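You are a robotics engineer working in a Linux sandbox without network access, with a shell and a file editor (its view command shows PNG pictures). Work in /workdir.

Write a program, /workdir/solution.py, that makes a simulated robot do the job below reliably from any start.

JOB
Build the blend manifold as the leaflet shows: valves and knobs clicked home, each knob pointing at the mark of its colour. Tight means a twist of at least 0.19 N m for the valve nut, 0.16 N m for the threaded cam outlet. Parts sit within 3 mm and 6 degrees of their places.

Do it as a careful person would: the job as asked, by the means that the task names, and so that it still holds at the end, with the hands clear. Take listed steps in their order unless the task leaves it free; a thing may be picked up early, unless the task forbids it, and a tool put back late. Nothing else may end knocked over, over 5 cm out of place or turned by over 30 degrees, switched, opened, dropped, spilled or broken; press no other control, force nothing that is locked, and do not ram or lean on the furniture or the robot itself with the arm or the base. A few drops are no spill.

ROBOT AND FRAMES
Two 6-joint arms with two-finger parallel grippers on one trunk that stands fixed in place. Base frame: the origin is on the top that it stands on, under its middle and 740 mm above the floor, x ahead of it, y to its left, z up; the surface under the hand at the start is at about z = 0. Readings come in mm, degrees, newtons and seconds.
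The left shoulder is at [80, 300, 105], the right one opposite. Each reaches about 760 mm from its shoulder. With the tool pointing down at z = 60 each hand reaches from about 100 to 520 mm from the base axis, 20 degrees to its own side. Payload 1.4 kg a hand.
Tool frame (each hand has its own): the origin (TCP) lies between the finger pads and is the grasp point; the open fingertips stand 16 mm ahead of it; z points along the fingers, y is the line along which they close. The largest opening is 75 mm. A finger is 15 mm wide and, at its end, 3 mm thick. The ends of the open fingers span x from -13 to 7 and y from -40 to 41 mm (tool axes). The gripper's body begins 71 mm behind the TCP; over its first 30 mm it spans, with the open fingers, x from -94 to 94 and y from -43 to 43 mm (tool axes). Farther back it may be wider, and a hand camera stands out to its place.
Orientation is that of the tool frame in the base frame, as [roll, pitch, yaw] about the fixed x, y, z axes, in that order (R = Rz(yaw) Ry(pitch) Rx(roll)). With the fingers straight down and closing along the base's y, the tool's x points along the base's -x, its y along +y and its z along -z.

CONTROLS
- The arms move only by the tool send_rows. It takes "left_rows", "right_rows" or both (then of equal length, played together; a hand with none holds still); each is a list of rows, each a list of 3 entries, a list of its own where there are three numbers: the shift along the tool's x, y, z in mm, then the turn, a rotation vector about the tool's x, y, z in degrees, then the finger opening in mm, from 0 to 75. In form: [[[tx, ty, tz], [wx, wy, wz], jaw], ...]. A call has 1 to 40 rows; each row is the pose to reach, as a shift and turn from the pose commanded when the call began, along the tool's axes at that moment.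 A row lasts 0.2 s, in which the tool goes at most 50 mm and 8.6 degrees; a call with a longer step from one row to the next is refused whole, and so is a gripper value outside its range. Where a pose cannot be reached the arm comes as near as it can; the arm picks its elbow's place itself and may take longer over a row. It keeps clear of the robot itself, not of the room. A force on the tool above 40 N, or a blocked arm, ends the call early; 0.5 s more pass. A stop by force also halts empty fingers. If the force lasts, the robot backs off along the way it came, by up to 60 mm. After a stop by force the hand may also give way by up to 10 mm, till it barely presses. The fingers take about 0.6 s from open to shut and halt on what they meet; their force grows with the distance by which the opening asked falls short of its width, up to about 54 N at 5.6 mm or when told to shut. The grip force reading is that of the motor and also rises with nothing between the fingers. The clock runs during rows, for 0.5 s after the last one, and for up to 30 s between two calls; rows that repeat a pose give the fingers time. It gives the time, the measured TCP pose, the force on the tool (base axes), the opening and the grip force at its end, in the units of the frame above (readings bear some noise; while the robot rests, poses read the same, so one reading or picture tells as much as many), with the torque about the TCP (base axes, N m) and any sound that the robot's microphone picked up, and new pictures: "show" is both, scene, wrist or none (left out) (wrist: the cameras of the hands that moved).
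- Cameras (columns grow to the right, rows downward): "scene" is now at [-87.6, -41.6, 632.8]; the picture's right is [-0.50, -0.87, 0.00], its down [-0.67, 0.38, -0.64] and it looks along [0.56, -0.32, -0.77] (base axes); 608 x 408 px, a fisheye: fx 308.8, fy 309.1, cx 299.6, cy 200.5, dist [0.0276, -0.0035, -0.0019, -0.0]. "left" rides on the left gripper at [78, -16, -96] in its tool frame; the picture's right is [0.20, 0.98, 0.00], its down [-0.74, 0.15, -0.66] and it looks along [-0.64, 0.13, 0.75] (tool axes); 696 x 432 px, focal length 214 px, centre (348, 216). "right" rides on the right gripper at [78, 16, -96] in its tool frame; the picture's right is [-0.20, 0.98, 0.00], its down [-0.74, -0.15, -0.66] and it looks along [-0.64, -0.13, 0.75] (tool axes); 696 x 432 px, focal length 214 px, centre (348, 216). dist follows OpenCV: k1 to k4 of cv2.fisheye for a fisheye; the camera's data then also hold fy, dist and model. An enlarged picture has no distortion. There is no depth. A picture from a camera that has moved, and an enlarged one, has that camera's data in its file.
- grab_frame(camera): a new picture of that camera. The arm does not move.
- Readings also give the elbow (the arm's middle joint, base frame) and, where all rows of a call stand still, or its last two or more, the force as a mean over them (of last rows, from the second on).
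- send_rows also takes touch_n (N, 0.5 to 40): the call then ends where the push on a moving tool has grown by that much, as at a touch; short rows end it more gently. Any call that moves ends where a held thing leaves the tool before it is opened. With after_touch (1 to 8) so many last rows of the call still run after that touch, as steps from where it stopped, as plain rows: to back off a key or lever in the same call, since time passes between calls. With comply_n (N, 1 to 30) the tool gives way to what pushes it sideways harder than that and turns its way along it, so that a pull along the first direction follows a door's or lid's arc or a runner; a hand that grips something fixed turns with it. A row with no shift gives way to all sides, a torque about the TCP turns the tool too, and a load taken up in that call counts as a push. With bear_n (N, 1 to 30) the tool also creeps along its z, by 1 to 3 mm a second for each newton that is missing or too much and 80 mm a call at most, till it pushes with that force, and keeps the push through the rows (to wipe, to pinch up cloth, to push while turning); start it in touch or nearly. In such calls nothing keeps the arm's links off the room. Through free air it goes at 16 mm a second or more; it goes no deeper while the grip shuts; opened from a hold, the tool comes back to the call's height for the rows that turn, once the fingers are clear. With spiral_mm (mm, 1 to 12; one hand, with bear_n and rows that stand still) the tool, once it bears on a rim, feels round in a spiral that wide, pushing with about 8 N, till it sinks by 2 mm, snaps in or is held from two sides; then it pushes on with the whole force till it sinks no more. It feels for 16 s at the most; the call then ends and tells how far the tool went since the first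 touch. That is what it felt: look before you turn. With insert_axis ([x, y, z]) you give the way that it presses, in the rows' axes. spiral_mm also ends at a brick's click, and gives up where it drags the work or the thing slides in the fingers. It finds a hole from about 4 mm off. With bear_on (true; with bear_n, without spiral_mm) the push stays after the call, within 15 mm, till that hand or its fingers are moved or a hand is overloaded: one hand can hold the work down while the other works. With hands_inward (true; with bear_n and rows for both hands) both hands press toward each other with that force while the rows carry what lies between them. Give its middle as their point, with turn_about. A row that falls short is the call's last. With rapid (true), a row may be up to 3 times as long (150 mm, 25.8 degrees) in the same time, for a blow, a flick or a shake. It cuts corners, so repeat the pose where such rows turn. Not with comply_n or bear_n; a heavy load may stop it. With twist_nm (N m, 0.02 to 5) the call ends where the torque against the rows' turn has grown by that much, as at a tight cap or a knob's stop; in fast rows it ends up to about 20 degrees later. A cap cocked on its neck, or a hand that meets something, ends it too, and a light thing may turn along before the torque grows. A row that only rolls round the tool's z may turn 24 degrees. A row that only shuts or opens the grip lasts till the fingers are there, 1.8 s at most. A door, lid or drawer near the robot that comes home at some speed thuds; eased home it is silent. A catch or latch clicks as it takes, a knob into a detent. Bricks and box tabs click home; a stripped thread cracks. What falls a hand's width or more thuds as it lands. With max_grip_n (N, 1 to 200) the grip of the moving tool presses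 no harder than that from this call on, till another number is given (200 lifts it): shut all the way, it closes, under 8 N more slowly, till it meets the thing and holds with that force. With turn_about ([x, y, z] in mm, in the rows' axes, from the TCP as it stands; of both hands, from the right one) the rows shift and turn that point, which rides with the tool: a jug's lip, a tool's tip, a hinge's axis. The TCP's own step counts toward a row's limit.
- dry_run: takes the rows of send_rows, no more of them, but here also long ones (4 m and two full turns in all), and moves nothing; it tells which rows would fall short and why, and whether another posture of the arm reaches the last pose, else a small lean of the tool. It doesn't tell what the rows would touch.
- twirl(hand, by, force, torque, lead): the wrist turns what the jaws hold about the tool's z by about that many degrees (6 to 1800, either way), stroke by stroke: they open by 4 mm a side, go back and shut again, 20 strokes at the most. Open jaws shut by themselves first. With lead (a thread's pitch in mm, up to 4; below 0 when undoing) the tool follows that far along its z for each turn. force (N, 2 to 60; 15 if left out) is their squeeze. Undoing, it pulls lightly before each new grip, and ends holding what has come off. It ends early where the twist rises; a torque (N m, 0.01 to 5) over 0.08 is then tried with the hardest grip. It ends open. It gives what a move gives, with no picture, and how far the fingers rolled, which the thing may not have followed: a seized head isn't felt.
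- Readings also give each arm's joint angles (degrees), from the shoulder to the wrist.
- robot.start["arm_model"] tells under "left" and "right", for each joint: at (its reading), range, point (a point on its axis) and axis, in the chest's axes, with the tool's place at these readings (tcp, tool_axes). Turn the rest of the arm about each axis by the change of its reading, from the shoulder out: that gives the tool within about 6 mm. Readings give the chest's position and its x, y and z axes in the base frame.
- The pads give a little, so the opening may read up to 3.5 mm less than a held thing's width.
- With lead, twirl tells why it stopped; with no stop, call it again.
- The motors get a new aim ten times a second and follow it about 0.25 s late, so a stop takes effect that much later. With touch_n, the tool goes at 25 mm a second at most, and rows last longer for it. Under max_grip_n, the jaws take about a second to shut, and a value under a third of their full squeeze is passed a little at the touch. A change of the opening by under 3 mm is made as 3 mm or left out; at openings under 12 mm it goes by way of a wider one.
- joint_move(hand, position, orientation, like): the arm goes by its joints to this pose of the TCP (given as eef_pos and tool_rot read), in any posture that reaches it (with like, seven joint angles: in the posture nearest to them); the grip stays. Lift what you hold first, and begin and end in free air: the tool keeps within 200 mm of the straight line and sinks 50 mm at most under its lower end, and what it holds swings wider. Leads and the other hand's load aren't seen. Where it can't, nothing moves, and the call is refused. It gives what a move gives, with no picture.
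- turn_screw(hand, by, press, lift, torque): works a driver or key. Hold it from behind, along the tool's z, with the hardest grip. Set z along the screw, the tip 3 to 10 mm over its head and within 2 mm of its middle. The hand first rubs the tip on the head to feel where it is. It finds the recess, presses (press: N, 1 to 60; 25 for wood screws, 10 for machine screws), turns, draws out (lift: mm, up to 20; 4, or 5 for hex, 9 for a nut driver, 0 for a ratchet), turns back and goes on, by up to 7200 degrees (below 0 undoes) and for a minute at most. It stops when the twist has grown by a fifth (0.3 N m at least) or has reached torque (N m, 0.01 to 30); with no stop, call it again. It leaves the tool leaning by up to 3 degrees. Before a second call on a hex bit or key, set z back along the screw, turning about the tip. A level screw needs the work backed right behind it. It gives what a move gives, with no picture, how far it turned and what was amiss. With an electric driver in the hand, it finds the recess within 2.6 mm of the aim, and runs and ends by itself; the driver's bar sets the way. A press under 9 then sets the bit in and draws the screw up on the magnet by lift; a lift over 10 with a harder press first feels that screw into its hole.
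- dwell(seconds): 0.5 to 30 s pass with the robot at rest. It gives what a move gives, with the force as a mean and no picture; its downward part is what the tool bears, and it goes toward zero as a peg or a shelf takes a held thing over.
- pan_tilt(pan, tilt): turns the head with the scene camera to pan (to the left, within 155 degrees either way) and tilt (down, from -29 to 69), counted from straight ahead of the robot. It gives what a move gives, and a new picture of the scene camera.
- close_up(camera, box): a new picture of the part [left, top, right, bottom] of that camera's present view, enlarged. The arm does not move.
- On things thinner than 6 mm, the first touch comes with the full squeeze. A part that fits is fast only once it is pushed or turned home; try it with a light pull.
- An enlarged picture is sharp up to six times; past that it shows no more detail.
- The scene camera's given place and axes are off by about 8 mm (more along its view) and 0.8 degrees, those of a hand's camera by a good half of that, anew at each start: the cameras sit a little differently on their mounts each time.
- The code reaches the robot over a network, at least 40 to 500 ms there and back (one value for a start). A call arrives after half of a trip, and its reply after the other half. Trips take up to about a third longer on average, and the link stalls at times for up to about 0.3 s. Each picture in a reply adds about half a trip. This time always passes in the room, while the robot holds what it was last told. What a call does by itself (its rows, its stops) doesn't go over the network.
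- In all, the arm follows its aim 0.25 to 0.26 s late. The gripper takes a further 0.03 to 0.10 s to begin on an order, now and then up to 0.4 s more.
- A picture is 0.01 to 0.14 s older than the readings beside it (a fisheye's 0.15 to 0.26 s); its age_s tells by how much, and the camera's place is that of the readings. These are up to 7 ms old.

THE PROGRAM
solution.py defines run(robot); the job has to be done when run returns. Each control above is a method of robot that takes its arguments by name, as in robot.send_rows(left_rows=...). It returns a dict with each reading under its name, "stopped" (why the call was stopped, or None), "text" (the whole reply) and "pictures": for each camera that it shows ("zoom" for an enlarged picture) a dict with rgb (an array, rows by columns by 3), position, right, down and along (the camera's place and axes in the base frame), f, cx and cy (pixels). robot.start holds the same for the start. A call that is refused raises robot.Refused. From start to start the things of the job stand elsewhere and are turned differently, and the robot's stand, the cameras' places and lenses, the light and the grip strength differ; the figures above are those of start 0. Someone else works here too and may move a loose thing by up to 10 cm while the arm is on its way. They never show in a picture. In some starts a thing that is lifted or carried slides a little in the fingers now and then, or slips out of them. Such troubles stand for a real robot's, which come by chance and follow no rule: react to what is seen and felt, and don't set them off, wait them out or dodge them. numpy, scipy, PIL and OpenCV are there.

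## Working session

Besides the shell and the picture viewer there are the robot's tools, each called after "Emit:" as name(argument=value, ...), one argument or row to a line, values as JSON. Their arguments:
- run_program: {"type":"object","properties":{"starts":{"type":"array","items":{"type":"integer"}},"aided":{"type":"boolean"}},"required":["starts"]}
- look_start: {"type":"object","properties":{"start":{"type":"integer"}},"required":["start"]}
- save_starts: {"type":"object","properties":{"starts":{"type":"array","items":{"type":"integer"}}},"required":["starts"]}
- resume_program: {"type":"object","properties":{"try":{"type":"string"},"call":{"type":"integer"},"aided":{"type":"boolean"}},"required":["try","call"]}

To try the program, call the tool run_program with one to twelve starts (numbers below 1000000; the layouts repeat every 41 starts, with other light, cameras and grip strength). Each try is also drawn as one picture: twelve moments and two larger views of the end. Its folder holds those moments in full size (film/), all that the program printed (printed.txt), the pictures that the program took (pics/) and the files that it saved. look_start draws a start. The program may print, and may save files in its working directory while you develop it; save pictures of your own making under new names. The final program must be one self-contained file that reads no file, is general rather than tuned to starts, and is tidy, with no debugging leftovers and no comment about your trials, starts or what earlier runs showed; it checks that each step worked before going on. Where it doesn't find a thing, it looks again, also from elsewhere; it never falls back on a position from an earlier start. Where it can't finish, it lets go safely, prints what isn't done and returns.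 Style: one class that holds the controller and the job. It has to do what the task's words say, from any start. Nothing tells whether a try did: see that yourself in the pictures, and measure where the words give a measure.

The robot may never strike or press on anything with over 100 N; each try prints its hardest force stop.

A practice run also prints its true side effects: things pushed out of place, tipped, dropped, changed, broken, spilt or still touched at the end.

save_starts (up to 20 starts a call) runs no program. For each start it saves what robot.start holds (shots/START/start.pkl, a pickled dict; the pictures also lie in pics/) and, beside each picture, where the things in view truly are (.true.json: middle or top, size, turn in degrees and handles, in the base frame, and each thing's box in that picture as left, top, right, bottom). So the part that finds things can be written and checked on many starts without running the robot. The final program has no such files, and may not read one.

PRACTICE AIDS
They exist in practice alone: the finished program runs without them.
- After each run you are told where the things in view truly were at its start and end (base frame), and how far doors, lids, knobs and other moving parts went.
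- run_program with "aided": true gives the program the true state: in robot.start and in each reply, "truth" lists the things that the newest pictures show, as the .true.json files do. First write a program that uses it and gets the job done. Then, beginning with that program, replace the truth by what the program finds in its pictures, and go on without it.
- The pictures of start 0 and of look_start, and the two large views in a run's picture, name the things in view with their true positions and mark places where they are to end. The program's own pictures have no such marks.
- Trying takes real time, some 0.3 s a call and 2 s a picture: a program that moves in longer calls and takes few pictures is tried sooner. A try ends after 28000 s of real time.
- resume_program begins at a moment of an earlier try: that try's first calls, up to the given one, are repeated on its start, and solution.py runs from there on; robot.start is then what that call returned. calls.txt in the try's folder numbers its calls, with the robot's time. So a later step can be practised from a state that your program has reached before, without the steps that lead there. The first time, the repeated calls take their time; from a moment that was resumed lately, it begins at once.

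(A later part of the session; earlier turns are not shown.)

```bash
cd /workdir && cat p6.py
```

```text
    # ------------------------------------------------------------ planning

    def seat(self, y, height):
        return self.manifold @ posed((0, y, height), 180)

    def table_margin(self, points):
        """How far points lie inside the table's edge."""
        edges = ConvexHull(self.table.points[:, :2]).equations
        return -(points[..., :2] @ edges[:, :2].T + edges[:, 2]).max(-1)

    def stages(self, obstacles, kind, on_edge):
        """Some poses in which a part could be set down on a free spot of the table."""
        points, room = plan_points()[::5, ::5].reshape(-1, 3), obstacles[0][1][::5, ::5].ravel()
        room = np.minimum(room, self.table_margin(points) - 50)
        reaches = np.array([np.linalg.norm((points - SHOULDER[hand])[:, :2], axis=1) for hand in HANDS])
        spots = []
        for reach in (reaches.max(0), *reaches, reaches.max(0), *reaches, reaches.max(0)):
            merits = room.clip(0, 100) - (abs(reach - 330) - 80).clip(0) + self.random.uniform(0, 15, len(room))
            merits[(room < 40) | (points[:, 0] < 110)] -= 1000
            spots.append(points[np.argmax(merits)])
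            room = np.minimum(room, np.linalg.norm(points - spots[-1], axis=1) / 2 + 25)
        rests = STAGING_RESTS.get(kind, RESTS[kind]) + (TUMBLED[kind][:1] if on_edge else ())
        return [pose for spot in spots for tilt, height in rests
                for pose in resting_poses(kind, spot + height * UP, tilt)[::3]]

    def plan(self, part, y):
        """The first move of the best way to a seat: hand, hold and goal. It may stop twice for a new hold."""
        def costs_at(pose, lift=LIFT):
            return np.concatenate([grips_at(obstacles, hand, kind, pose, holds, lift).costs for hand in HANDS])

        kind, obstacles = part.kind, self.obstacles(without=part)
        holds, drawbacks = holds_of(kind, is_tumbled(part))
        drawbacks = np.tile(drawbacks, 2) + self.doubt(2 * len(holds))
        heights, switching = HEIGHTS[kind], np.repeat([hand != self.hand for hand in HANDS], len(holds))
        first, last = costs_at(part.pose) + drawbacks + switching, 2 * costs_at(self.seat(y, heights.low), heights.look - heights.low)
        routes = [(first + last, None)]
        if first.min() + last.min() + STOP_COST < routes[0][0].min():
            stages = self.stages(obstacles, kind, is_tumbled(part))
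            middle = np.array([costs_at(stage) for stage in stages])
            onward = (middle + drawbacks + last).min(1) + STOP_COST
            onward = np.minimum(onward, ((middle[:, None] + middle + drawbacks).min(2) + onward).min(1) + STOP_COST)
            routes += [(first + costs + rest + distance(stage[:3, 3], part.pose[:3, 3]) / 400, stage)
                       for stage, costs, rest in zip(stages, middle, onward)]
        costs, stage = min(routes, key=lambda route: route[0].min())
        best = np.argmin(costs if np.isfinite(costs.min()) else first)
        return Record(part=part, hand=HANDS[best // len(holds)], hold=holds[best % len(holds)], stage=stage, cost=costs[best])

    def best_grip(self, hand, kind, pose, hold, lift=LIFT, without=None):
        grips = grips_at(self.obstacles(without), hand, kind, pose, hold[None], lift)
        if not np.isfinite(grips.costs[0]):
            raise Setback(f"there is no room to hold the {kind} that way")
        return grips.tools[0], grips.jaws[0]

    def nearest_hand(self, place):
        return min(HANDS, key=lambda hand: max(distance(place, SHOULDER[hand]), 480) + (hand != self.hand))

    # ------------------------------------------------------------ finding parts

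    def lookouts(self):
        """Places for the hands' cameras to search: first those that the scene camera cannot see."""
        places = [carried(self.manifold, (100, y, 0)) for y in (100, -100)]
        places += [(x, y * side, 0) for side in (-1, 1) for x, y in ((120, 430), (190, 330))]
        places += [(x, y * side, 0) for side in (-1, 1) for x, y in ((200, 120), (420, 150), (450, 450), (250, 650))]
        return np.array(places + [carried(self.manifold, (-110, 0, 0))], float)

    def candidates(self, kind):
        """The loose parts of a kind; if none is known, it looks again from the head and then with the hands."""
        def known():
            return [part for part in self.loose if part.kind == kind]

        if not known() or self.setbacks % 2:
            self.park(self.hand)
            for place in SURVEY:
                self.observe(self.look_from_head(place))
        for place in self.lookouts():
            if known():
                break
            hand = self.nearest_hand(place)
            with suppress(Setback):
                self.go_and_look(hand, place, 15, 250)
                self.observe(self.look(hand))
        if not known():
            raise Setback(f"no {kind} is to be seen")
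        return known()

    def inspect(self, part, hand):
        """Measures a part from close by, and takes note of what lies round it; None if it is gone."""
        place = part.pose[:3, 3]
        self.go_and_look(hand, place)
        self.observe(self.look(hand))
        nearest = min(self.loose, key=lambda other: distance(other.pose[:3, 3], place), default=None)
        if nearest is not None and distance(nearest.pose[:3, 3], place) < 18:
            place = nearest.pose[:3, 3]
            self.loose = [other for other in self.loose if other is not nearest]
        view = self.zoom(hand, place[None], 48)
        kinds, pixel = KINDS_OF_COLOUR[PARTS[part.kind].solids[0].colour], project(view, place)
        hidden = self.clutter(view) | self.covered(view, self.loose)
        found = match_part(view, hidden, kinds, pixel, self.level_at(view, pixel), True)
        if found is not None:
            self.loose.append(found)
        return found if found is not None and found.kind == part.kind else None

    def find_seat(self, hand, y):
        """A view of a seat, and the manifold's pose as the hand now reckons it."""
        view = self.zoom(hand, carried(self.seat(y, BLOCK_TOP), circle(80, 0)), 0)
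        parts = self.seated + [part for part in self.loose if part.pose[2, 3] > BLOCK_TOP]
        hidden = self.covered(view, parts) | silhouette(view, MANIFOLD.solids[2:5], self.manifold, 1) & ~silhouette(
            view, MANIFOLD.prints[4:7], self.manifold, 3)
        fit = fit_edges(view, hidden, MANIFOLD, self.manifold, (3, 3, 2, 0.4, 0.4, 0.6), 6, False, self.seat(y, BLOCK_TOP)[:3, 3])
        return view, fit.pose if fit.support > 0.45 else self.manifold

    def examine(self, kind, y):
        """The part of this kind that is seen on a seat; None if there is none."""
        heights = HEIGHTS[kind]
        place = self.seat(y, max(heights.home, BOSS_TOP))[:3, 3]
        hand = self.nearest_hand(place)
        self.go_and_look(hand, place, 0 if kind == "ball" else 38 if kind in COLOURS else 50)
        view, manifold = self.find_seat(hand, y)
        view = seen_from(self.zoom(hand, place[None], 40), manifold)
        if kind == "ball":
            top = np.all([silhouette(view, [lathe("any", disc)], frame((0, y, 0)), 0)
                          for disc in ((4.5, heights.home + 6), (8.5, BOSS_TOP))], axis=0) & ~view.hidden
            if top.sum() < 30:
                raise Setback("the camera does not see into the bore")
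            rim = silhouette(view, MANIFOLD.prints[:1], np.eye(4), 0) & (view.maps["grey"] > 0.6)
            ratio = np.median(view.rgb[top]) / np.median(view.rgb[rim])
            self.note = ratio
            return Record(kind=kind, pose=self.seat(y, heights.home)) if ratio > 0.2 else None
        model = PARTS[kind]
        model = shape(model.solids[1:]) if kind in ("valve", "outlet") else model
        turns = np.arange(0, 360, 10) if kind in COLOURS else [180]
        fits = []
        for height in (heights.home, heights.set_on, heights.set_on + 6):
            match = slide_match(view, view.hidden, model, posed((0, y, height), turns), 1.25, 2)
            if match.likeness > 0.55:
                match.pose[:3, 3], wobble = (0, y, height), 1 if height == heights.home else 5
                fits.append(fit_edges(view, view.hidden, model, match.pose, (0.5, 0.5, 4, wobble, wobble, 8),
                                      pivot=np.array([0, y, min(height, BOSS_TOP) if kind == "valve" else height])))
        best = max(fits, key=lambda fit: fit.support, default=None)
        return Record(kind=kind, pose=self.manifold @ best.pose, seen=1) if best is not None and best.support > 0.4 else None

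    # ------------------------------------------------------------ picking and placing

    def shut_on(self, hand, kind):
        self.set_jaw(hand, 0, max_grip_n=20 if kind == "ball" else 200)
        if not self.is_holding(hand, kind):
            raise Setback(f"the fingers did not shut on the {kind}")

    def grip(self, part, hand, hold):
        """Shuts the hand on a part, after a last look at it; gives the opening that it came with."""
        kind = part.kind
        tool, jaw = self.best_grip(hand, kind, part.pose, hold, without=part)
        self.take_turn(hand)
        self.jaw[hand] = jaw
        self.travel(hand, joints_for(hand, backed_off(tool, LIFT)))
        view = self.zoom(hand, carried(part.pose, PART_POINTS[kind]), 15)
        others = [other for other in self.loose if other is not part]
        hidden = self.covered(view, others) | self.manifold_sides(view) & (part.pose[2, 3] < BLOCK_TOP)
        match = slide_match(view, hidden, PARTS[kind], part.pose[None], 1.25, 14)
        sight, shift = (match.pose - view.camera)[:3, 3], (match.pose - part.pose)[:3, 3]
        shift -= sight * (shift @ sight) / (sight @ sight) * (1 - sight[2] ** 2 / (sight @ sight)) ** 2
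        wobble = 4 if part.pose[2, 3] > BOSS_TOP else 0.5
        fit = fit_edges(view, hidden, PARTS[kind], shifted(part.pose, shift), (2.5, 2.5, 2.5, wobble, wobble, 2))
        if fit.support < 0.4 or distance(fit.pose[:3, 3], part.pose[:3, 3]) > 10:
            raise Setback(f"the {kind} is no longer where it was")
        tool = shifted(tool, (fit.pose - part.pose)[:3, 3])
        self.settle(hand, backed_off(tool, 16))
        self.approach(hand, tool)
        if distance(tool[:3, 3], self.tool(hand)[:3, 3]) > 5:
            raise Setback(f"the fingers met something on the way to the {kind}")
        hold = shifted(hold, (0, 0, (tool - self.tool(hand))[:3, 3] @ tool[:3, 2]))
        self.shut_on(hand, kind)
        self.loose, self.held = others, Record(kind=kind, hand=hand, hold=hold, is_tumbled=is_tumbled(part))
        return jaw

    def pick(self, part, hand, hold):
        self.grip(part, hand, hold)
        self.rise(hand)
        self.check_hold()

    def check_hold(self):
        """Measures how the part lies in the fingers."""
        kind, hand, hold = self.held.kind, self.held.hand, self.held.hold
        view = self.zoom(hand, carried(self.tool(hand) @ hold, PART_POINTS[kind]), 12)
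        axes = turned("y", np.degrees(np.arctan2(hold[0, 2], hold[2, 2])))
        turns = (0.01, 0.01, 0.01) if kind == "ball" else (0.7, 6, 6 if kind in COLOURS else 0.01)
        fit = fit_edges(seen_from(view, self.tool(hand) @ axes), view.hidden, PARTS[kind], inverse(axes) @ hold,
                        (1.5, 0.5, 1.5, *turns), 4)
        if fit.support > 0.4:
            self.held.hold = axes @ fit.pose

    def held_pose(self):
        return self.tool(self.held.hand) @ self.held.hold

    def tool_for(self, goal):
        """The nearest tool pose that has the held part at the goal."""
        return lined_up(self.held.kind, self.held_pose(), goal) @ inverse(self.held.hold)

    def let_go(self, hand, jaw):
        self.ease(hand)
        self.held = None
        self.set_jaw(hand, jaw)
        self.rise(hand)

    def set_down(self, stage):
        kind, hand = self.held.kind, self.held.hand
        tool, jaw = self.best_grip(hand, kind, stage, self.held.hold)
        self.travel(hand, joints_for(hand, backed_off(tool, LIFT)))
        self.check_hold()
        self.glide(hand, self.tool_for(shifted(stage, 12 * UP)))
        self.approach(hand, self.tool_for(shifted(stage, -5 * UP)))
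        if self.held_pose()[2, 3] > stage[2, 3] + 7:
            raise Setback(f"something is in the way of the {kind}")
        self.loose.append(Record(kind=kind, pose=stage, seen=1))
        self.let_go(hand, jaw)
        return self.loose[-1]

    def insert(self, y):
        """Puts the held part on its seat, and presses it home if it is one that clicks and the hand stands steeply."""
        def goal(height):
            return self.tool_for(manifold @ posed((0, y, height), 180))

        def height_left():
            return (inverse(manifold) @ self.held_pose())[2, 3] - heights.set_on

        kind, hand, heights = self.held.kind, self.held.hand, HEIGHTS[self.held.kind]
        tool, jaw = self.best_grip(hand, kind, self.seat(y, heights.low), self.held.hold, heights.look - heights.low)
        self.travel(hand, joints_for(hand, shifted(tool, (heights.look - heights.low) * UP)))
        self.check_hold()
        manifold = self.find_seat(hand, y)[1]
        self.settle(hand, goal(heights.clear), 0.7)
        self.clicked, self.turned = False, 0
        self.approach(hand, goal(heights.set_on - 3 * (kind != "ball")))
        if kind != "ball" and height_left() > 2.5:
            down = -UP @ self.tool(hand)[:3, :3]
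            self.send(hand, [self.aim[hand]] * 2, bear_n=8, spiral_mm=4, insert_axis=down.tolist())
            self.approach(hand, shifted(self.tool(hand), -UP * (height_left() + 3).clip(1)))
        if height_left() > 4:
            raise Setback(f"the {kind} does not go onto its seat")
        if kind in CLICKING and tilt_of(self.tool(hand)) > 180 - STEEP:
            self.press(hand, heights)
        self.seated.append(Record(kind=kind, pose=self.seat(y, heights.home if kind == "ball" else heights.set_on)))
        self.let_go(hand, jaw)

    def press(self, hand, heights):
        for force in (18, 30):
            if not self.clicked:
                self.ease(hand)
                self.shift(hand, -UP * (heights.set_on - heights.home + force), 1.5, touch_n=force)

    def press_from_above(self, part, y):
        """Takes a new hold on a part that has only been set on its seat, and presses it home."""
        self.seated[-1] = part
        move = self.plan(part, y)
        jaw = self.grip(part, move.hand, move.hold)
        upright, foot = self.seat(y, 0), PARTS[part.kind].points[:, 2].min() * UP
        upright[:3, 3] = carried(self.held_pose(), foot) - foot
        self.glide(move.hand, self.tool_for(upright))
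        self.press(move.hand, HEIGHTS[part.kind])
        self.let_go(move.hand, jaw)

    def shove(self, part):
        """Pushes a part that cannot be taken where it lies to where it can, with the shut fingertips."""
        others, everything = self.obstacles(without=part), self.obstacles()
        points, place = carried(part.pose, PART_POINTS[part.kind]), part.pose[:3, 3]
        floor, lengths = max(points[:, 2].min(), 0), np.linspace(0, SHOVE, 10)
        plan = next(distances for top, distances in others if top > floor + 4)
        best = Record(cost=np.inf)
        can_roll = 45 < tilt_of(part.pose) < 135
        headings = heading_of(part.pose[:3, 2]) + np.array([0, 180, 15, 195, -15, 165]) if can_roll else np.arange(0, 360, 20)
        for way in turned("z", headings)[:, :3, 0]:
            room = plan[tuple(cells_of(points + lengths[:, None, None] * way).T)]
            overlap = (room == 0).mean(0)
            if overlap.max() > overlap[0] + 0.05 or self.table_margin(place + SHOVE * way) < 45:
                continue
            behind = ((place - points) @ way).max() + 14
            start, moved = frame(np.r_[(place - behind * way)[:2], floor + 9]), shifted(part.pose, SHOVE * way)
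            merit = self.awkwardness(part, moved) - min(room[:, -1].min(), 25) / 10
            for hand in HANDS:
                grips = grips_at(everything, hand, "ball", start, hold_of("ball", 0)[None])
                tools = np.array([shifted(grips.tools[0], length * way) for length in np.linspace(0, SHOVE + 10, 8)])
                joints = joints_for(hand, tools)
                if (merit + grips.costs[0] < best.cost and joint_room(joints).min() > 2
                        and room_for(others, hand, joints, 0).min() > 0):
                    best = Record(cost=merit + grips.costs[0], hand=hand, tools=tools, pose=moved)
        if not np.isfinite(best.cost):
            raise Setback(f"there is no way to take the {part.kind} to its seat")
        hand = best.hand
        self.take_turn(hand)
        self.jaw[hand] = 0
        self.travel(hand, joints_for(hand, backed_off(best.tools[0], LIFT)))
        self.approach(hand, best.tools[0])
        self.glide(hand, shifted(self.tool(hand), (best.tools[-1] - best.tools[0])[:3, 3] + UP), 3, touch_n=12)
        self.shift(hand, (best.tools[0] - best.tools[1])[:3, 3])
        self.rise(hand)
        part.pose = best.pose

    def bring(self, kind, y, part):
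        """Brings this part, or else one of its kind, to a seat; it is set down on the way where it needs a new hold."""
        is_measured = part is not None
        for _ in range(12):
            part = part or min(self.candidates(kind), key=self.awkwardness)
            move = self.plan(part, y)
            hand = move.hand if np.isfinite(move.cost) else self.nearest_hand(part.pose[:3, 3])
            if not is_measured or hand != self.hand and part.pose[2, 3] < BOSS_TOP:
                part = self.inspect(part, hand)
                is_measured = part is not None
            elif not np.isfinite(move.cost):
                self.shove(part)
                is_measured = False
            else:
                self.pick(part, hand, move.hold)
                if move.stage is None:
                    return self.insert(y)
                part, is_measured = self.set_down(move.stage), False
        raise Setback(f"the {kind} does not get to its seat")

    def awkwardness(self, part, pose=None):
        """How hard it is to take a part where it lies, or in another pose."""
        obstacles, (holds, drawbacks) = self.obstacles(without=part), holds_of(part.kind, is_tumbled(part))
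        costs = [grips_at(obstacles, hand, part.kind, part.pose if pose is None else pose, holds).costs + drawbacks
                 for hand in HANDS]
        return min(np.min(costs), 20) + float(self.doubt(()))

    # ------------------------------------------------------------ screwing

    def plan_stroke(self, part, y):
        """Hand, hold and headings of the longest stroke that turns a part on its seat."""
        obstacles, headings, best = self.obstacles(without=part), np.arange(540, -180, -3), Record(merit=-np.inf)
        for hand in HANDS:
            for lean in (0, -10, 10, -20, 20, -30, 30, -40, 40):
                hold = hold_of(part.kind, lean)
                tools = self.seat(y, HEIGHTS[part.kind].home) @ turned("z", headings) @ inverse(hold)
                joints = joints_for(hand, tools)
                free = np.minimum(joint_room(joints), joint_room(joints_for(hand, backed_off(tools, LIFT)))) > 5
                free[free] = room_for(obstacles, hand, joints[free], WIDTHS[part.kind] + 16) > 1
                stroke = max(np.split(headings, np.flatnonzero(~free)), key=len)[1:]
                merit = min(len(stroke), 51) - 1.5 * abs(lean) - 3 * (hand != self.hand)
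                if len(stroke) > 10 and merit > best.merit:
                    best = Record(merit=merit, hand=hand, hold=hold, headings=stroke[max(len(stroke) - 51, 0) // 2:][:51])
        if not np.isfinite(best.merit):
            raise Setback(f"there is no room to turn the {part.kind}")
        return best.hand, best.hold, best.headings

    def twist(self, hand):
        return self.reading[hand + "_torque"][2]

    def screw(self, part, y):
        """Screws a part down stroke by stroke, until the twist shows that it is tight."""
        def tools(headings):
            sunk = np.minimum(PITCH * (self.turned + stroke[0] - headings) / 360, heights.set_on - heights.home)
            seats = shifted(posed((0, y, heights.set_on), 180 + headings), -np.multiply.outer(sunk, UP))
            return manifold @ seats @ inverse(hold)

        def heading():
            angle = heading_of((inverse(manifold) @ self.tool(hand) @ hold)[:3, 0]) - 180
            return stroke.mean() + wrapped(angle - stroke.mean())

        def turn(headings, **options):
            stopped = self.send(hand, self.asked(hand, shifted(tools(headings), -UP * (self.turned < 100))), **options)
            if not self.is_holding(hand, kind):
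                raise Setback(f"the fingers slid off the {kind}")
            return stopped

        kind, heights, manifold = part.kind, HEIGHTS[part.kind], self.manifold
        hand, hold, stroke = self.plan_stroke(part, y)
        self.take_turn(hand)
        self.jaw[hand] = jaw = WIDTHS[kind] + 16
        self.travel(hand, joints_for(hand, backed_off(tools(stroke[0]), LIFT)))
        manifold = self.find_seat(hand, y)[1]
        self.settle(hand, backed_off(tools(stroke[0]), 16))
        self.approach(hand, tools(stroke[0]))
        running, strain = [0.08], 0
        while strain < 5:
            if self.turned > THREAD + OVERRUN:
                raise Setback(f"the {kind} turns without getting tight")
            self.settle(hand, tools(stroke[0]))
            self.shut_on(hand, kind)
            start = heading()
            free = stroke[self.turned + start - stroke < THREAD - 100]
            if len(free) > 6 and not turn(np.r_[free[:4], free[5::2], free[-1]], twist_nm=0.15):
                running.append(self.twist(hand))
            angle = heading() if len(free) < len(stroke) or heading() > stroke[-1] + 8 else stroke[-1]
            while angle > stroke[-1] and strain < 5:
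                angle -= 2 if self.twist(hand) > np.median(running) + 0.07 else 6
                turn(np.array([angle] * 2), twist_nm=0.3)
                excess = self.twist(hand) - np.median(running)
                strain += (excess > 0.17) + 5 * (excess > 0.33)
            self.turned += start - heading()
            self.set_jaw(hand, jaw)
            if strain < 5:
                self.send(hand, self.asked(hand, tools(np.r_[np.arange(heading(), stroke[0], 7.5), stroke[0]])))
        self.rise(hand)

    # ------------------------------------------------------------ the job

    def sits_right(self, part):
        """Whether a part on its seat is home, or ready to be screwed down."""
        heights, pose = HEIGHTS[part.kind], inverse(self.manifold) @ part.pose
        if part.kind in THREADED:
            return pose[2, 3] < heights.set_on + 3.5 and self.turned < THREAD + OVERRUN
        if part.kind in COLOURS:
            return self.clicked and pose[2, 3] < heights.home + 4 and abs(heading_of(-pose[:3, 0])) < 12
        return pose[2, 3] < heights.home + 3.5

    def attempt(self, number):
        """Does a step of the leaflet, from wherever an earlier attempt has left it, and checks it."""
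        kind, y = STEPS[number]
        part = self.examine(kind, y) if self.setbacks else None
        if part is None or not self.sits_right(part):
            del self.seated[number:]
            self.bring(kind, y, part)
            part = self.examine(kind, y)
            if part is not None and kind in CLICKING and not self.clicked:
                self.press_from_above(part, y)
                part = self.examine(kind, y)
            if part is None or not self.sits_right(part):
                raise Setback(f"the {kind} does not sit right")
        self.seated[number:] = [part]
        if kind in THREADED:
            self.screw(part, y)
            part = self.examine(kind, y)
            if part is None or part.pose[2, 3] > HEIGHTS[kind].home + 3:
                raise Setback(f"the {kind} is not screwed home")
        self.seated[number:] = [Record(kind=kind, pose=self.seat(y, HEIGHTS[kind].home))]

    def put_away(self):
        """Sets the held part down wherever that is easiest."""
        kind, hand, obstacles = self.held.kind, self.held.hand, self.obstacles()
        stages = self.stages(obstacles, kind, self.held.is_tumbled)
        costs = [grips_at(obstacles, hand, kind, stage, self.held.hold[None]).costs[0] for stage in stages]
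        self.set_down(stages[np.argmin(costs + self.doubt(len(costs)))])

    def recover(self):
        """Empties the hand safely and draws it back."""
        hand = self.hand
        for _ in range(3):
            if self.held and self.is_holding(hand, self.held.kind):
                with suppress(Setback):
                    self.rise(hand)
                    self.put_away()
        self.held = None
        with suppress(Setback):
            self.set_jaw(hand, max(self.jaw[hand], self.reading[hand + "_width"] + 12))
            self.rise(hand)

    def insist(self, step, *arguments):
        """Runs a step, and runs it again after each setback; the last setback is passed on."""
        self.clicked = False
        for self.setbacks in range(ATTEMPTS):
            try:
                return step(*arguments)
            except Setback as setback:
                print(f"Setback: {setback}.")
                self.recover()
        raise Setback("a step has failed again and again")

    def build(self):
        done = 0
        try:
            self.insist(self.prepare)
            while done < len(STEPS):
                self.insist(self.attempt, done)
                done += 1
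            print("The manifold is built.")
        except Setback as setback:
            print(f"Stopped, as {setback}. Not fitted:", ", ".join(kind for kind, _ in STEPS[done:]))
        with suppress(Setback):
            self.park(self.hand)


def run(robot):
    ManifoldBuilder(robot).build()
```

```bash
cd /workdir && cat p2.py p3.py p4.py
```

```text
# ---------------------------------------------------------------- pictures

def log_colours(rgb):
    """Brightness, warmth and greenness of each pixel, on a log scale."""
    red, green, blue = cv2.split(np.log(rgb + 4))
    return np.dstack([(red + green + blue) / 3, red - blue, green - (red + blue) / 2])


def wood_colour(rgb):
    """The table's colour in a picture; all other colours are judged against it."""
    pixels = log_colours(cv2.blur(rgb.astype(np.float32), (3, 3)))[::3, ::3].reshape(-1, 3)
    light, warm, green = pixels.T
    pixels = pixels[(warm > 0.28) & (warm < 0.9) & (green > 0) & (green < 0.16) & (light > 3.8)]
    if len(pixels) < 800:
        return None
    return np.median(pixels[pixels[:, 1] > np.percentile(pixels[:, 1], 85) - 0.12], 0)


def above(value, level, width):
    return np.clip(0.5 + (value - level) / width, 0, 1)


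def colour_maps(rgb, wood):
    """How much each pixel looks like each material, from 0 to 1."""
    light, warm, green = cv2.split(log_colours(rgb) - wood.astype(np.float32))
    is_wood = ((abs(warm) < 0.1) & (abs(green) < 0.06)).astype(np.float32)
    height, width = light.shape
    total, weight = (cv2.resize(cv2.GaussianBlur(cv2.resize(m, (width // 8, height // 8), interpolation=cv2.INTER_AREA),
                                                 (0, 0), 6), (width, height)) for m in (light * is_wood, is_wood))
    light = light - total / (weight + 0.08)
    lit = above(light, -1.5, 0.4)
    plain = above(-abs(green + 0.04), -0.14, 0.1)
    black = above(-light - 1.5 * warm, 0.85, 0.4) * above(-light, 0.2, 0.2)
    return {
        "wood": above(-abs(warm), -0.17, 0.12) * plain * above(light, -0.9, 0.3),
        "white": above(-abs(warm + 0.36), -0.17, 0.12) * plain * above(light - 1.5 * np.maximum(-0.4 - warm, 0), -0.15, 0.3),
        "black": np.maximum(black * above(warm, -0.5, 0.12) * plain, above(-light, 1.15, 0.3)),
        "glossy black": above(-abs(warm + 0.36), -0.2, 0.12) * plain * above(-light, 0.05, 0.3) + above(-light, 0.65, 0.3) * plain,
        "hole": above(-light, 1.0, 0.8),
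        "grey": above(-warm, 0.3, 0.4) * above(light, -0.95, 0.4) * above(-light, -0.15, 0.4) * above(warm, -0.9, 0.2),
        "brass": above(warm + 2 * green, 0.35, 0.4) * above(warm, 0.1, 0.2) * lit,
        "blue": above(-warm, 0.9, 0.4) * above(-green, -0.15, 0.1) * lit,
        "yellow": above(warm + 2 * green, 0.9, 0.8) * above(green, 0.12, 0.1) * lit,
        "green": above(green, 0.17, 0.25) * above(-warm, 0.1, 0.2) * lit,
    }


def make_view(picture, camera, wood):
    """A picture with its camera's pose and its colour maps."""
    rgb = cv2.GaussianBlur(picture["rgb"].astype(np.float32), (0, 0), 0.8)
    return Record(rgb=rgb, maps=colour_maps(rgb, wood), camera=camera, f=picture["f"],
                  middle=np.array([picture["cx"], picture["cy"]]) - 0.5)


def seen_from(view, pose):
    """The same view with all places counted in the frame of this pose."""
    return Record(**{**vars(view), "camera": inverse(pose) @ view.camera})


def given_camera(picture):
    pose = frame(picture["position"])
    pose[:3, :3] = Rotation.from_matrix(np.c_[picture["right"], picture["down"], picture["along"]]).as_matrix()
    return pose


def pixels_of(view, points):
    """Where points given in the camera's frame show in the picture."""
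    return view.middle + view.f * points[..., :2] / np.maximum(points[..., 2:], 4)


def project(view, points):
    return pixels_of(view, carried(inverse(view.camera), points))


def on_plane(view, pixels, height):
    """The points at this height that show at these pixels."""
    flat = (np.asarray(pixels, float) - view.middle) / view.f
    rays = np.concatenate([flat, np.ones(flat.shape[:-1] + (1,))], -1) @ view.camera[:3, :3].T
    eye = view.camera[:3, 3]
    return eye + rays * ((height - eye[2]) / np.minimum(rays[..., 2:], -1e-3))


def visible(pixels, hidden):
    height, width = hidden.shape
    inside = (pixels > 2).all(-1) & (pixels < (width - 3, height - 3)).all(-1)
    index = np.clip(pixels, 0, (width - 1, height - 1)).astype(int)
    return inside & ~hidden[index[..., 1], index[..., 0]]


def fill_hull(image, pixels, value):
    corners = cv2.convexHull((np.clip(pixels, -2e4, 2e4) * 16).astype(np.int32))
    cv2.fillConvexPoly(image, corners, value, cv2.LINE_8, 4)


def silhouette(view, solids, pose, margin):
    """The pixels of these solids, grown by a margin in mm."""
    mask, into_camera = np.zeros(view.rgb.shape[:2], np.uint8), inverse(view.camera) @ pose
    for solid in solids:
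        points = carried(into_camera, solid.points)
        if points[:, 2].min() < 5:
            ahead, behind = points[points[:, 2] >= 5], points[points[:, 2] < 5]
            share = (ahead[:, None, 2:] - 5) / (ahead[:, None, 2:] - behind[None, :, 2:])
            points = np.vstack([ahead, (ahead[:, None] + share * (behind[None] - ahead[:, None])).reshape(-1, 3)])
        if len(points):
            fill_hull(mask, pixels_of(view, (points[:, None] + circle(margin, 0, count=6)).reshape(-1, 3)), 1)
    return mask > 0


def facing_prints(view, model, pose):
    """The prints that the camera sees; a hole only counts where it is seen from well above."""
    eye, prints = carried(inverse(pose), view.camera[:3, 3]), []
    for patch in model.prints:
        middle = patch.points.mean(0)
        steepness = (eye - middle)[2] / distance(eye, middle) * (-1 if middle[2] < 0 else 1)
        if steepness > (0.7 if patch.colour == "hole" else 0.2):
            prints.append(patch)
    return prints


def outline(view, model, pose, with_solids=True):
    """Points on the model's visible edges: place, outward direction in the picture, and colour."""
    into_camera = inverse(view.camera) @ pose
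    solids, prints = model.solids if with_solids else [], facing_prints(view, model, pose)
    found, hulls = [], []
    for item in solids + prints:
        pixels = pixels_of(view, carried(into_camera, item.points))
        order = cv2.convexHull(pixels.astype(np.float32), returnPoints=False)[:, 0]
        order = np.r_[order, order[0]]
        steps = np.diff(pixels[order], axis=0)
        normals = np.c_[steps[:, 1], -steps[:, 0]] / (np.linalg.norm(steps, axis=1, keepdims=True) + 1e-9)
        run = np.r_[0, np.cumsum(np.linalg.norm(np.diff(item.points[order], axis=0), axis=1))]
        stations = (np.arange(count := int(np.clip(run[-1] / 1.5, 30, 120))) + 0.5) * run[-1] / count
        points = np.stack([np.interp(stations, run, item.points[order, axis]) for axis in range(3)], 1)
        found.append((points, normals[np.searchsorted(run, stations) - 1], item.colour))
        hulls.append((normals, (normals * pixels[order[:-1]]).sum(1)))
    edges = []
    for number, (points, normals, colour) in enumerate(found):
        keep = np.ones(len(points), bool)
        if number < len(solids):
            beyond = pixels_of(view, carried(into_camera, points)) + 1.5 * normals
            for other, (sides, levels) in enumerate(hulls[:len(solids)]):
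                if other != number:
                    keep &= (beyond @ sides.T - levels).max(1) > 0
        edges.append((points[keep], normals[keep], np.full(keep.sum(), colour, "U8")))
    if not edges:
        return np.zeros((0, 3)), np.zeros((0, 2)), np.zeros(0, "U8")
    return tuple(np.concatenate(column) for column in zip(*edges))


def find_edges(view, hidden, pixels, normals, colours, reach, sharp):
    """How far along each normal the picture's edge lies, and whether there is one."""
    steps = np.arange(-reach - 2, reach + 2.01, 0.5)
    grid = (pixels[:, None] + steps[:, None] * normals[:, None]).astype(np.float32)
    match = np.zeros(grid.shape[:2], np.float32)
    for colour in set(colours) - {"any"}:
        rows = colours == colour
        match[rows] = cv2.remap(view.maps[colour], grid[rows], None, cv2.INTER_LINEAR)
    strength = match[:, :-6] - match[:, 6:]
    if sharp:
        rgb = cv2.remap(view.rgb, grid, None, cv2.INTER_CUBIC)
        contrast = np.linalg.norm(rgb[:, :-6] - rgb[:, 6:], axis=2) / (0.45 * np.linalg.norm(rgb, axis=2).mean(1, keepdims=True) + 10)
        plausible = (colours == "any") | (match[:, :len(steps) // 2].max(1) > 0.35)
        strength = contrast * plausible[:, None]
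    steps = steps[3:-3]
    best = np.clip(np.argmax(strength * np.exp(-0.4 * (steps / reach) ** 2), 1), 1, len(steps) - 2)
    before, peak, after = (strength[np.arange(len(best)), best + k] for k in (-1, 0, 1))
    shift = steps[best] + 0.25 * np.clip((before - after) / np.minimum(before - 2 * peak + after, -1e-6), -2, 2)
    return shift, (peak > 0.22) & visible(pixels + shift[:, None] * normals, hidden)


def fit_edges(view, hidden, model, pose, spread, reach=3, with_solids=True, pivot=None):
    """Fits a model's pose to the edges that lie within reach of its outline.

    The spread is the doubt about the first pose, as shifts and turns about the pivot along the base axes.
    The result's support is the share of the visible outline that lies on edges.
    """
    pivot = pose[:3, 3] if pivot is None else pivot
    prior, total = np.diag(1 / np.array(spread, float) ** 2), np.zeros(6)
    for width in [w for w in (8, 6, 4, 3, 1.5, 0.8, 0.5, 0.5) if w <= reach]:
        points, normals, colours = outline(view, model, pose, with_solids)
        world = carried(pose, points)
        local = carried(inverse(view.camera), world)
        shown = (local[:, 2] > 15) & visible(pixels_of(view, local), hidden)
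        if shown.sum() < 12:
            return Record(pose=pose, support=0.0, hits=0, information=np.zeros((6, 6)))
        world, local, normals, colours = world[shown], local[shown], normals[shown], colours[shown]
        scale = view.f / local[:, 2]
        window = max(2.0, round(width * np.median(scale)))
        shifts, good = find_edges(view, hidden, pixels_of(view, local), normals, colours, window, width < 1)
        across = np.c_[normals, -(normals * local[:, :2]).sum(1) / local[:, 2]] @ view.camera[:3, :3].T
        rows = np.c_[across, np.radians(np.cross(world - pivot - total[:3], across))][good]
        gaps, widths = (shifts / scale)[good], np.maximum(width / 3, 0.45 / scale)[good]
        step = np.zeros(6)
        for _ in range(5):
            weights = 0.25 / widths ** 2 / (1 + ((gaps - rows @ step) / widths) ** 2) ** 1.5
            information = rows.T @ (rows * weights[:, None])
            step = np.linalg.solve(information + prior, rows.T @ (gaps * weights) - prior @ total)
        about = frame(pivot + total[:3])
        pose = nudged(about, step) @ inverse(about) @ pose
        total += step
    hits = int((abs(gaps - rows @ step) < np.maximum(2 * widths, 0.55)).sum())
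    return Record(pose=pose, support=hits / shown.sum(), hits=hits, information=information)


def slide_match(view, hidden, model, poses, grain, reach):
    """Slides the model, in each of these poses, over the picture and gives the best place.

    All poses share one place; grain is the step and reach the range, in mm. The gain is the area that
    looks as it should, less the area that does not.
    """
    place = poses[0][:3, 3]
    sight = carried(inverse(view.camera), place)
    axis = np.cross(UP, sight) + 1e-9
    turn = frame(turn=axis / np.linalg.norm(axis) * np.degrees(np.arctan2(np.linalg.norm(axis), sight[2])))
    local = Record(camera=view.camera @ turn, f=np.linalg.norm(sight) / grain, middle=np.zeros(2))
    half = int(min(abs(project(local, carried(np.array(poses), model.points))).max() + 3, 150))
    slack = int(reach / grain)
    local.middle += half
    columns, rows = np.meshgrid(*[np.arange(-half - slack, half + slack + 1)] * 2)
    grid = pixels_of(view, carried(turn, np.dstack([columns, rows, np.full(rows.shape, local.f)]))).astype(np.float32)
    shown = cv2.remap((~hidden).astype(np.float32), grid, None, cv2.INTER_NEAREST)
    colours = sorted({item.colour for item in model.solids + model.prints} - {"any"})
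    gains = [(cv2.remap(view.maps[colour], grid, None, cv2.INTER_LINEAR) - 0.45) * shown for colour in colours]
    best = Record(gain=-np.inf)
    for pose in poses:
        labels = np.zeros((2 * half + 1,) * 2, np.uint8)
        solids = sorted(model.solids, key=lambda solid: -distance(carried(pose, solid.points.mean(0)), view.camera[:3, 3]))
        for item in solids + facing_prints(view, model, pose):
            label = colours.index(item.colour) + 1 if item.colour in colours else 0
            fill_hull(labels, project(local, carried(pose, item.points)), label)
        scores = sum(cv2.matchTemplate(gain, (labels == number + 1).astype(np.float32), cv2.TM_CCORR)
                     for number, gain in enumerate(gains))
        row, column = np.unravel_index(np.argmax(scores), scores.shape)
        if scores[row, column] * grain ** 2 > best.gain:
            moved = on_plane(local, local.middle + (column - slack, row - slack), place[2])
            seen = shown[row:row + len(labels), column:column + len(labels)][labels > 0].sum()
            best = Record(gain=scores[row, column] * grain ** 2, pose=shifted(pose, moved - place),
                          likeness=0.45 + scores[row, column] / (seen + 1), seen=seen / (labels > 0).sum())
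    return best


def largest_blob(view, mask, height):
    """The largest patch of a mask: its pixels, where it lies at this height, and its area in square mm."""
    mask = cv2.morphologyEx(np.uint8(mask), cv2.MORPH_OPEN, np.ones((3, 3)))
    count, labels, stats, centres = cv2.connectedComponentsWithStats(mask)
    if count < 2:
        return None, None, 0
    places = on_plane(view, centres[1:], height)
    local = carried(inverse(view.camera), places)
    areas = stats[1:, 4] * (local[:, 2] / view.f) ** 2 * local[:, 2] / np.linalg.norm(local, axis=1)
    largest = np.argmax(areas)
    return labels == largest + 1, places[largest], areas[largest]


def find_grey(view, hidden, model, height):
    """Pose of the manifold or the board: the best match around the large grey patches."""
    grey = (view.maps["grey"] > 0.6) & (view.maps["white"] < 0.5) & ~hidden
    best = Record(gain=0, pose=None)
    for _ in range(3):
        blob, place, area = largest_blob(view, grey, height)
        if area < 2500:
            break
        grey &= ~blob
        match = slide_match(view, hidden, model, posed((*place[:2], 0), np.arange(0, 360, 5)), 3, 75)
        if match.likeness > 0.65 and match.gain > best.gain:
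            best = match
    return best.pose


def resting_poses(kind, place, tilt):
    return posed(place, np.arange(0, 360, 15) if tilt % 180 or kind in COLOURS else [0], tilt)


def at_rest(kind, pose):
    """The same pose without a round part's spin, and exactly level if it stands on an end."""
    tilt = 0 if kind == "ball" else tilt_of(pose)
    if 20 < tilt < 160:
        return pose if kind in COLOURS else posed(pose[:3, 3], heading_of(pose[:3, 2]), tilt)
    tilt = 0 if tilt < 90 else 180
    return posed(pose[:3, 3], heading_of(pose[:3, 0]) + tilt if kind in COLOURS else 0, tilt)


def match_part(view, hidden, kinds, pixel, level, closely):
    """The part, of one of these kinds, that best explains the picture near a pixel; None if none does.

    The level is the height of what it rests on. A close look also tries poses that only a fall leads to.
    """
    matches = []
    for kind in kinds:
        for rest in RESTS[kind] + (TUMBLED.get(kind, ()) if closely else ()):
            poses = resting_poses(kind, on_plane(view, pixel, level + rest[1]), rest[0])
            matches.append(slide_match(view, hidden, PARTS[kind], poses, 1.25, 16 if closely else 24))
            matches[-1].kind, matches[-1].is_usual = kind, rest in RESTS[kind]
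    most, parts = max(match.gain for match in matches), []
    for match in matches:
        rival = max(other.gain for other in matches if other.kind == match.kind)
        if match.gain >= max(0.75 * rival, 25) and match.likeness > 0.62 and match.seen > 0.4:
            model, free = PARTS[match.kind], level > 0 or 20 < tilt_of(match.pose) < 160
            spread = (4, 4, 5 if level > 0 else 1.2, *(2 * [8 if free else 0.5]), 12)
            fit = fit_edges(view, hidden, model, match.pose, spread)
            halo = silhouette(view, model.solids, fit.pose, 7) & ~silhouette(view, model.solids, fit.pose, 2) & ~hidden
            if fit.support > 0.45 and view.maps[model.solids[0].colour][halo].sum() <= 0.35 * halo.sum():
                parts.append(Record(kind=match.kind, pose=at_rest(match.kind, fit.pose), seen=match.seen,
                                    merit=fit.support + 0.5 * match.gain / most + 0.12 * match.is_usual))
    return max(parts, key=lambda part: part.merit, default=None)


def find_parts(view, hidden, level_at):
    """The loose parts in a picture; level_at gives the height of the top that shows at a pixel."""
    parts = []
    for colour, kinds in KINDS_OF_COLOUR.items():
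        mask = view.maps[colour] > 0.55
        for _ in range(14):
            blob, place, area = largest_blob(view, mask & ~hidden, 12)
            if area < (70 if colour == "white" else 200):
                break
            pixel = project(view, place)
            part = match_part(view, hidden, kinds, pixel, level_at(view, pixel), False) if area < 5000 else None
            if part is None:
                mask = mask & ~blob
            else:
                parts.append(part)
                hidden = hidden | silhouette(view, PARTS[part.kind].solids, part.pose, 1.5)
    return parts


# ---------------------------------------------------------------- room to move

CELL, CORNER, GRID = 2.0, np.array([-400.0, -1150.0]), (800, 1050)


def cells_of(points):
    """Row and column of the plan of the table under each point."""
    return np.clip((points[..., :2] - CORNER) / CELL + 0.5, 0, np.array(GRID) - 1).astype(int)


def plan_points():
    rows, columns = np.indices(GRID, np.float32)
    return np.dstack([rows * CELL + CORNER[0], columns * CELL + CORNER[1], np.zeros(GRID)]).astype(np.float32)


def table_outline(views):
    """The table's top as a flat piece: the hull of the largest stretch of wood in these views."""
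    points, wood = plan_points(), np.zeros(GRID, np.uint8)
    for view in views:
        wood |= cv2.remap(view.maps["wood"], project(view, points).astype(np.float32), None, cv2.INTER_LINEAR) > 0.7
    _, labels, stats, _ = cv2.connectedComponentsWithStats(cv2.erode(wood, np.ones((5, 5))))
    corners = cv2.convexHull(points[labels == np.argmax(stats[1:, 4]) + 1, :2].copy())[:, 0]
    return prism("wood", cv2.approxPolyDP(corners, 3, True)[:, 0], (0,))


def obstacle_map(things):
    """For each of some heights, how far every cell lies from the things that reach that high."""
    heights = np.zeros(GRID, np.float32)
    for top, points in sorted(((float(points[:, 2].max()), points) for points in things), key=lambda entry: entry[0]):
        fill_hull(heights, (points[:, 1::-1] - CORNER[::-1]) / CELL, top)
    levels = np.array([9.5, 17.3, 20, 29, 38, 47, 62, 70, 85, 101, 160, 215, 270, 500, 900])
    tops = [heights[(heights > low) & (heights <= high)].max(initial=0) for low, high in zip(np.r_[0, levels], levels)]
    return [(top, CELL * (cv2.distanceTransform(np.uint8(heights <= low), cv2.DIST_L2, 5) - 1).clip(0))
            for low, top in zip(np.r_[0, levels], tops) if top > 0]


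def room_at(obstacles, points):
    """Distance of each point from the table and the obstacles; below zero inside them."""
    cells = cells_of(points)
    index, room = cells[..., 0] * GRID[1] + cells[..., 1], points[..., 2].astype(np.float32)
    for top, distances in obstacles:
        aside, over = distances.take(index), points[..., 2].astype(np.float32) - top
        room = np.minimum(room, np.where(aside > 0, np.hypot(aside, over.clip(0)), over))
    return room


def room_for(obstacles, hand, joints, jaw, load=None):
    """How much room the hand, its load and the forearm have to spare at each set of joint angles."""
    frames, (points, margins) = link_frames(hand, joints), hand_points(hand, round(jaw))
    room = (room_at(obstacles, carried(frames[-1], points)) - margins).min(-1)
    for link, points in FOREARM_POINTS.items():
        room = np.minimum(room, room_at(obstacles, carried(frames[link], points)).min(-1) - 12)
    if load is not None:
        room = np.minimum(room, room_at(obstacles, carried(frames[-1] @ load.hold, PART_POINTS[load.kind])).min(-1))
    return room


# ---------------------------------------------------------------- ways to hold a part

WIDTHS = {"ball": 16, "valve": 17.4, "nut": 41.4, "outlet": 23.6, **{colour: 31 for colour in COLOURS}}
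# How far down a part's axis the fingertips may reach, and the corners (x, z) of their pads in the tool frame.
LOWEST_PINCH = {"valve": -1.9, "outlet": 2.5, "nut": -5, **dict.fromkeys(COLOURS, -5)}
PAD = np.array([(6.5, 16), (-5.5, 16), (-18, 0), (6.5, 0)])
LEANS = {"ball": [0], "valve": range(-70, 111, 10), "outlet": range(-70, 111, 10)}
LIFT = 35
STOP_COST = 5
STEEP = 35
SHOVE = 45
ATTEMPTS = 8


def hold_of(kind, lean, depth=11, pointer=0):
    """Pose of a part in the tool frame, its axis leaning by so much from the fingers' direction."""
    reaches = (PAD[:4 if kind == "valve" else 2] - (0, 11)) @ (np.sin(np.radians(lean)), np.cos(np.radians(lean)))
    pinch = LOWEST_PINCH[kind] + reaches.max() if kind != "ball" and abs(lean) <= 110 else 0
    return frame((0, 0, depth)) @ turned("y", lean) @ turned("x", 180) @ frame((0, 0, -pinch), (0, 0, pointer))


def is_tumbled(part):
    return part.kind in TUMBLED and tilt_of(part.pose) > 45


@lru_cache(maxsize=None)
def holds_of(kind, all_round):
    """All holds worth trying, and what speaks against each."""
    leans = range(-180, 180, 15) if all_round else LEANS.get(kind, range(-60, 61, 10))
    depths = (11, 13, 16) if kind == "ball" else (11, 13)
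    pointers = (-30, -15, 0, 15, 30, 150, 180, 210) if kind in COLOURS else (0,)
    choices = [(lean, depth, pointer) for lean in leans for depth in depths for pointer in pointers]
    costs = [0.2 * (depth - 11) ** 2 + abs(np.sin(np.radians(pointer))) + (abs(pointer) > 90)
             + abs(lean) / 30 * (kind in TUMBLED and not all_round) for lean, depth, pointer in choices]
    return np.array([hold_of(kind, *choice) for choice in choices]), np.array(costs)


def spins_of(kind):
    """The turns that leave a part looking the same."""
    spins = turned("z", [0] if kind in COLOURS else np.arange(0, 360, 15))
    if kind == "ball":
        spins = (spins[:, None] @ turned("y", np.arange(-48, 49, 12))).reshape(-1, 4, 4)
    return spins


def backed_off(tools, length):
    """The tool raised as steeply as it can be without a finger passing through what lies between the two."""
    closing = tools[..., :3, 1]
    way = UP - closing * closing[..., 2:]
    return shifted(tools, length * way / (np.linalg.norm(way, axis=-1, keepdims=True) + 1e-9))


def grips_at(obstacles, hand, kind, pose, holds, lift=LIFT):
    """For each hold of a part in this pose: the best tool pose, how wide to open there, and what speaks against it."""
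    tools = pose @ spins_of(kind) @ inverse(holds)[:, None]
    joints, tilts = joints_for(hand, tools), 180 - tilt_of(tools)
    reach = np.minimum(joint_room(joints), joint_room(joints_for(hand, backed_off(tools, lift))))
    slopes = np.degrees(np.arcsin(abs(tools[..., 2, 1]).clip(0, 1)))
    costs = (14 - reach).clip(0) / 5 + (tilts / 35) ** 2 + slopes / 8
    costs[(reach < 3) | (slopes > 35) | (tilts > 80)] = np.inf
    jaws = np.full(costs.shape, WIDTHS[kind])
    for gap, allowance in ((0, -1), (4.5, -1), (9, 1.5)):
        keep = np.isfinite(costs)
        room = room_for(obstacles, hand, joints[keep], WIDTHS[kind] + 2 * gap)
        costs[keep] += np.where(room > allowance, (3 - room).clip(0) / 3, np.inf if allowance < 0 else 1.5)
        jaws[keep] = np.where(room > allowance, WIDTHS[kind] + 2 * gap, jaws[keep])
    best = np.arange(len(holds)), np.argmin(costs, axis=1)
    return Record(tools=tools[best], jaws=jaws[best], costs=costs[best])


def lined_up(kind, pose, goal):
    """The pose at the goal that a part in this pose reaches with the least turn."""
    if kind in COLOURS:
        return goal
    axis = np.zeros(3) if kind == "ball" else np.cross(pose[:3, 2], goal[:3, 2])
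    sine = np.linalg.norm(axis)
    turn = axis / (sine + 1e-12) * np.degrees(np.arctan2(sine, pose[:3, 2] @ goal[:3, 2]))
    return nudged(pose, np.r_[goal[:3, 3] - pose[:3, 3], turn])
```

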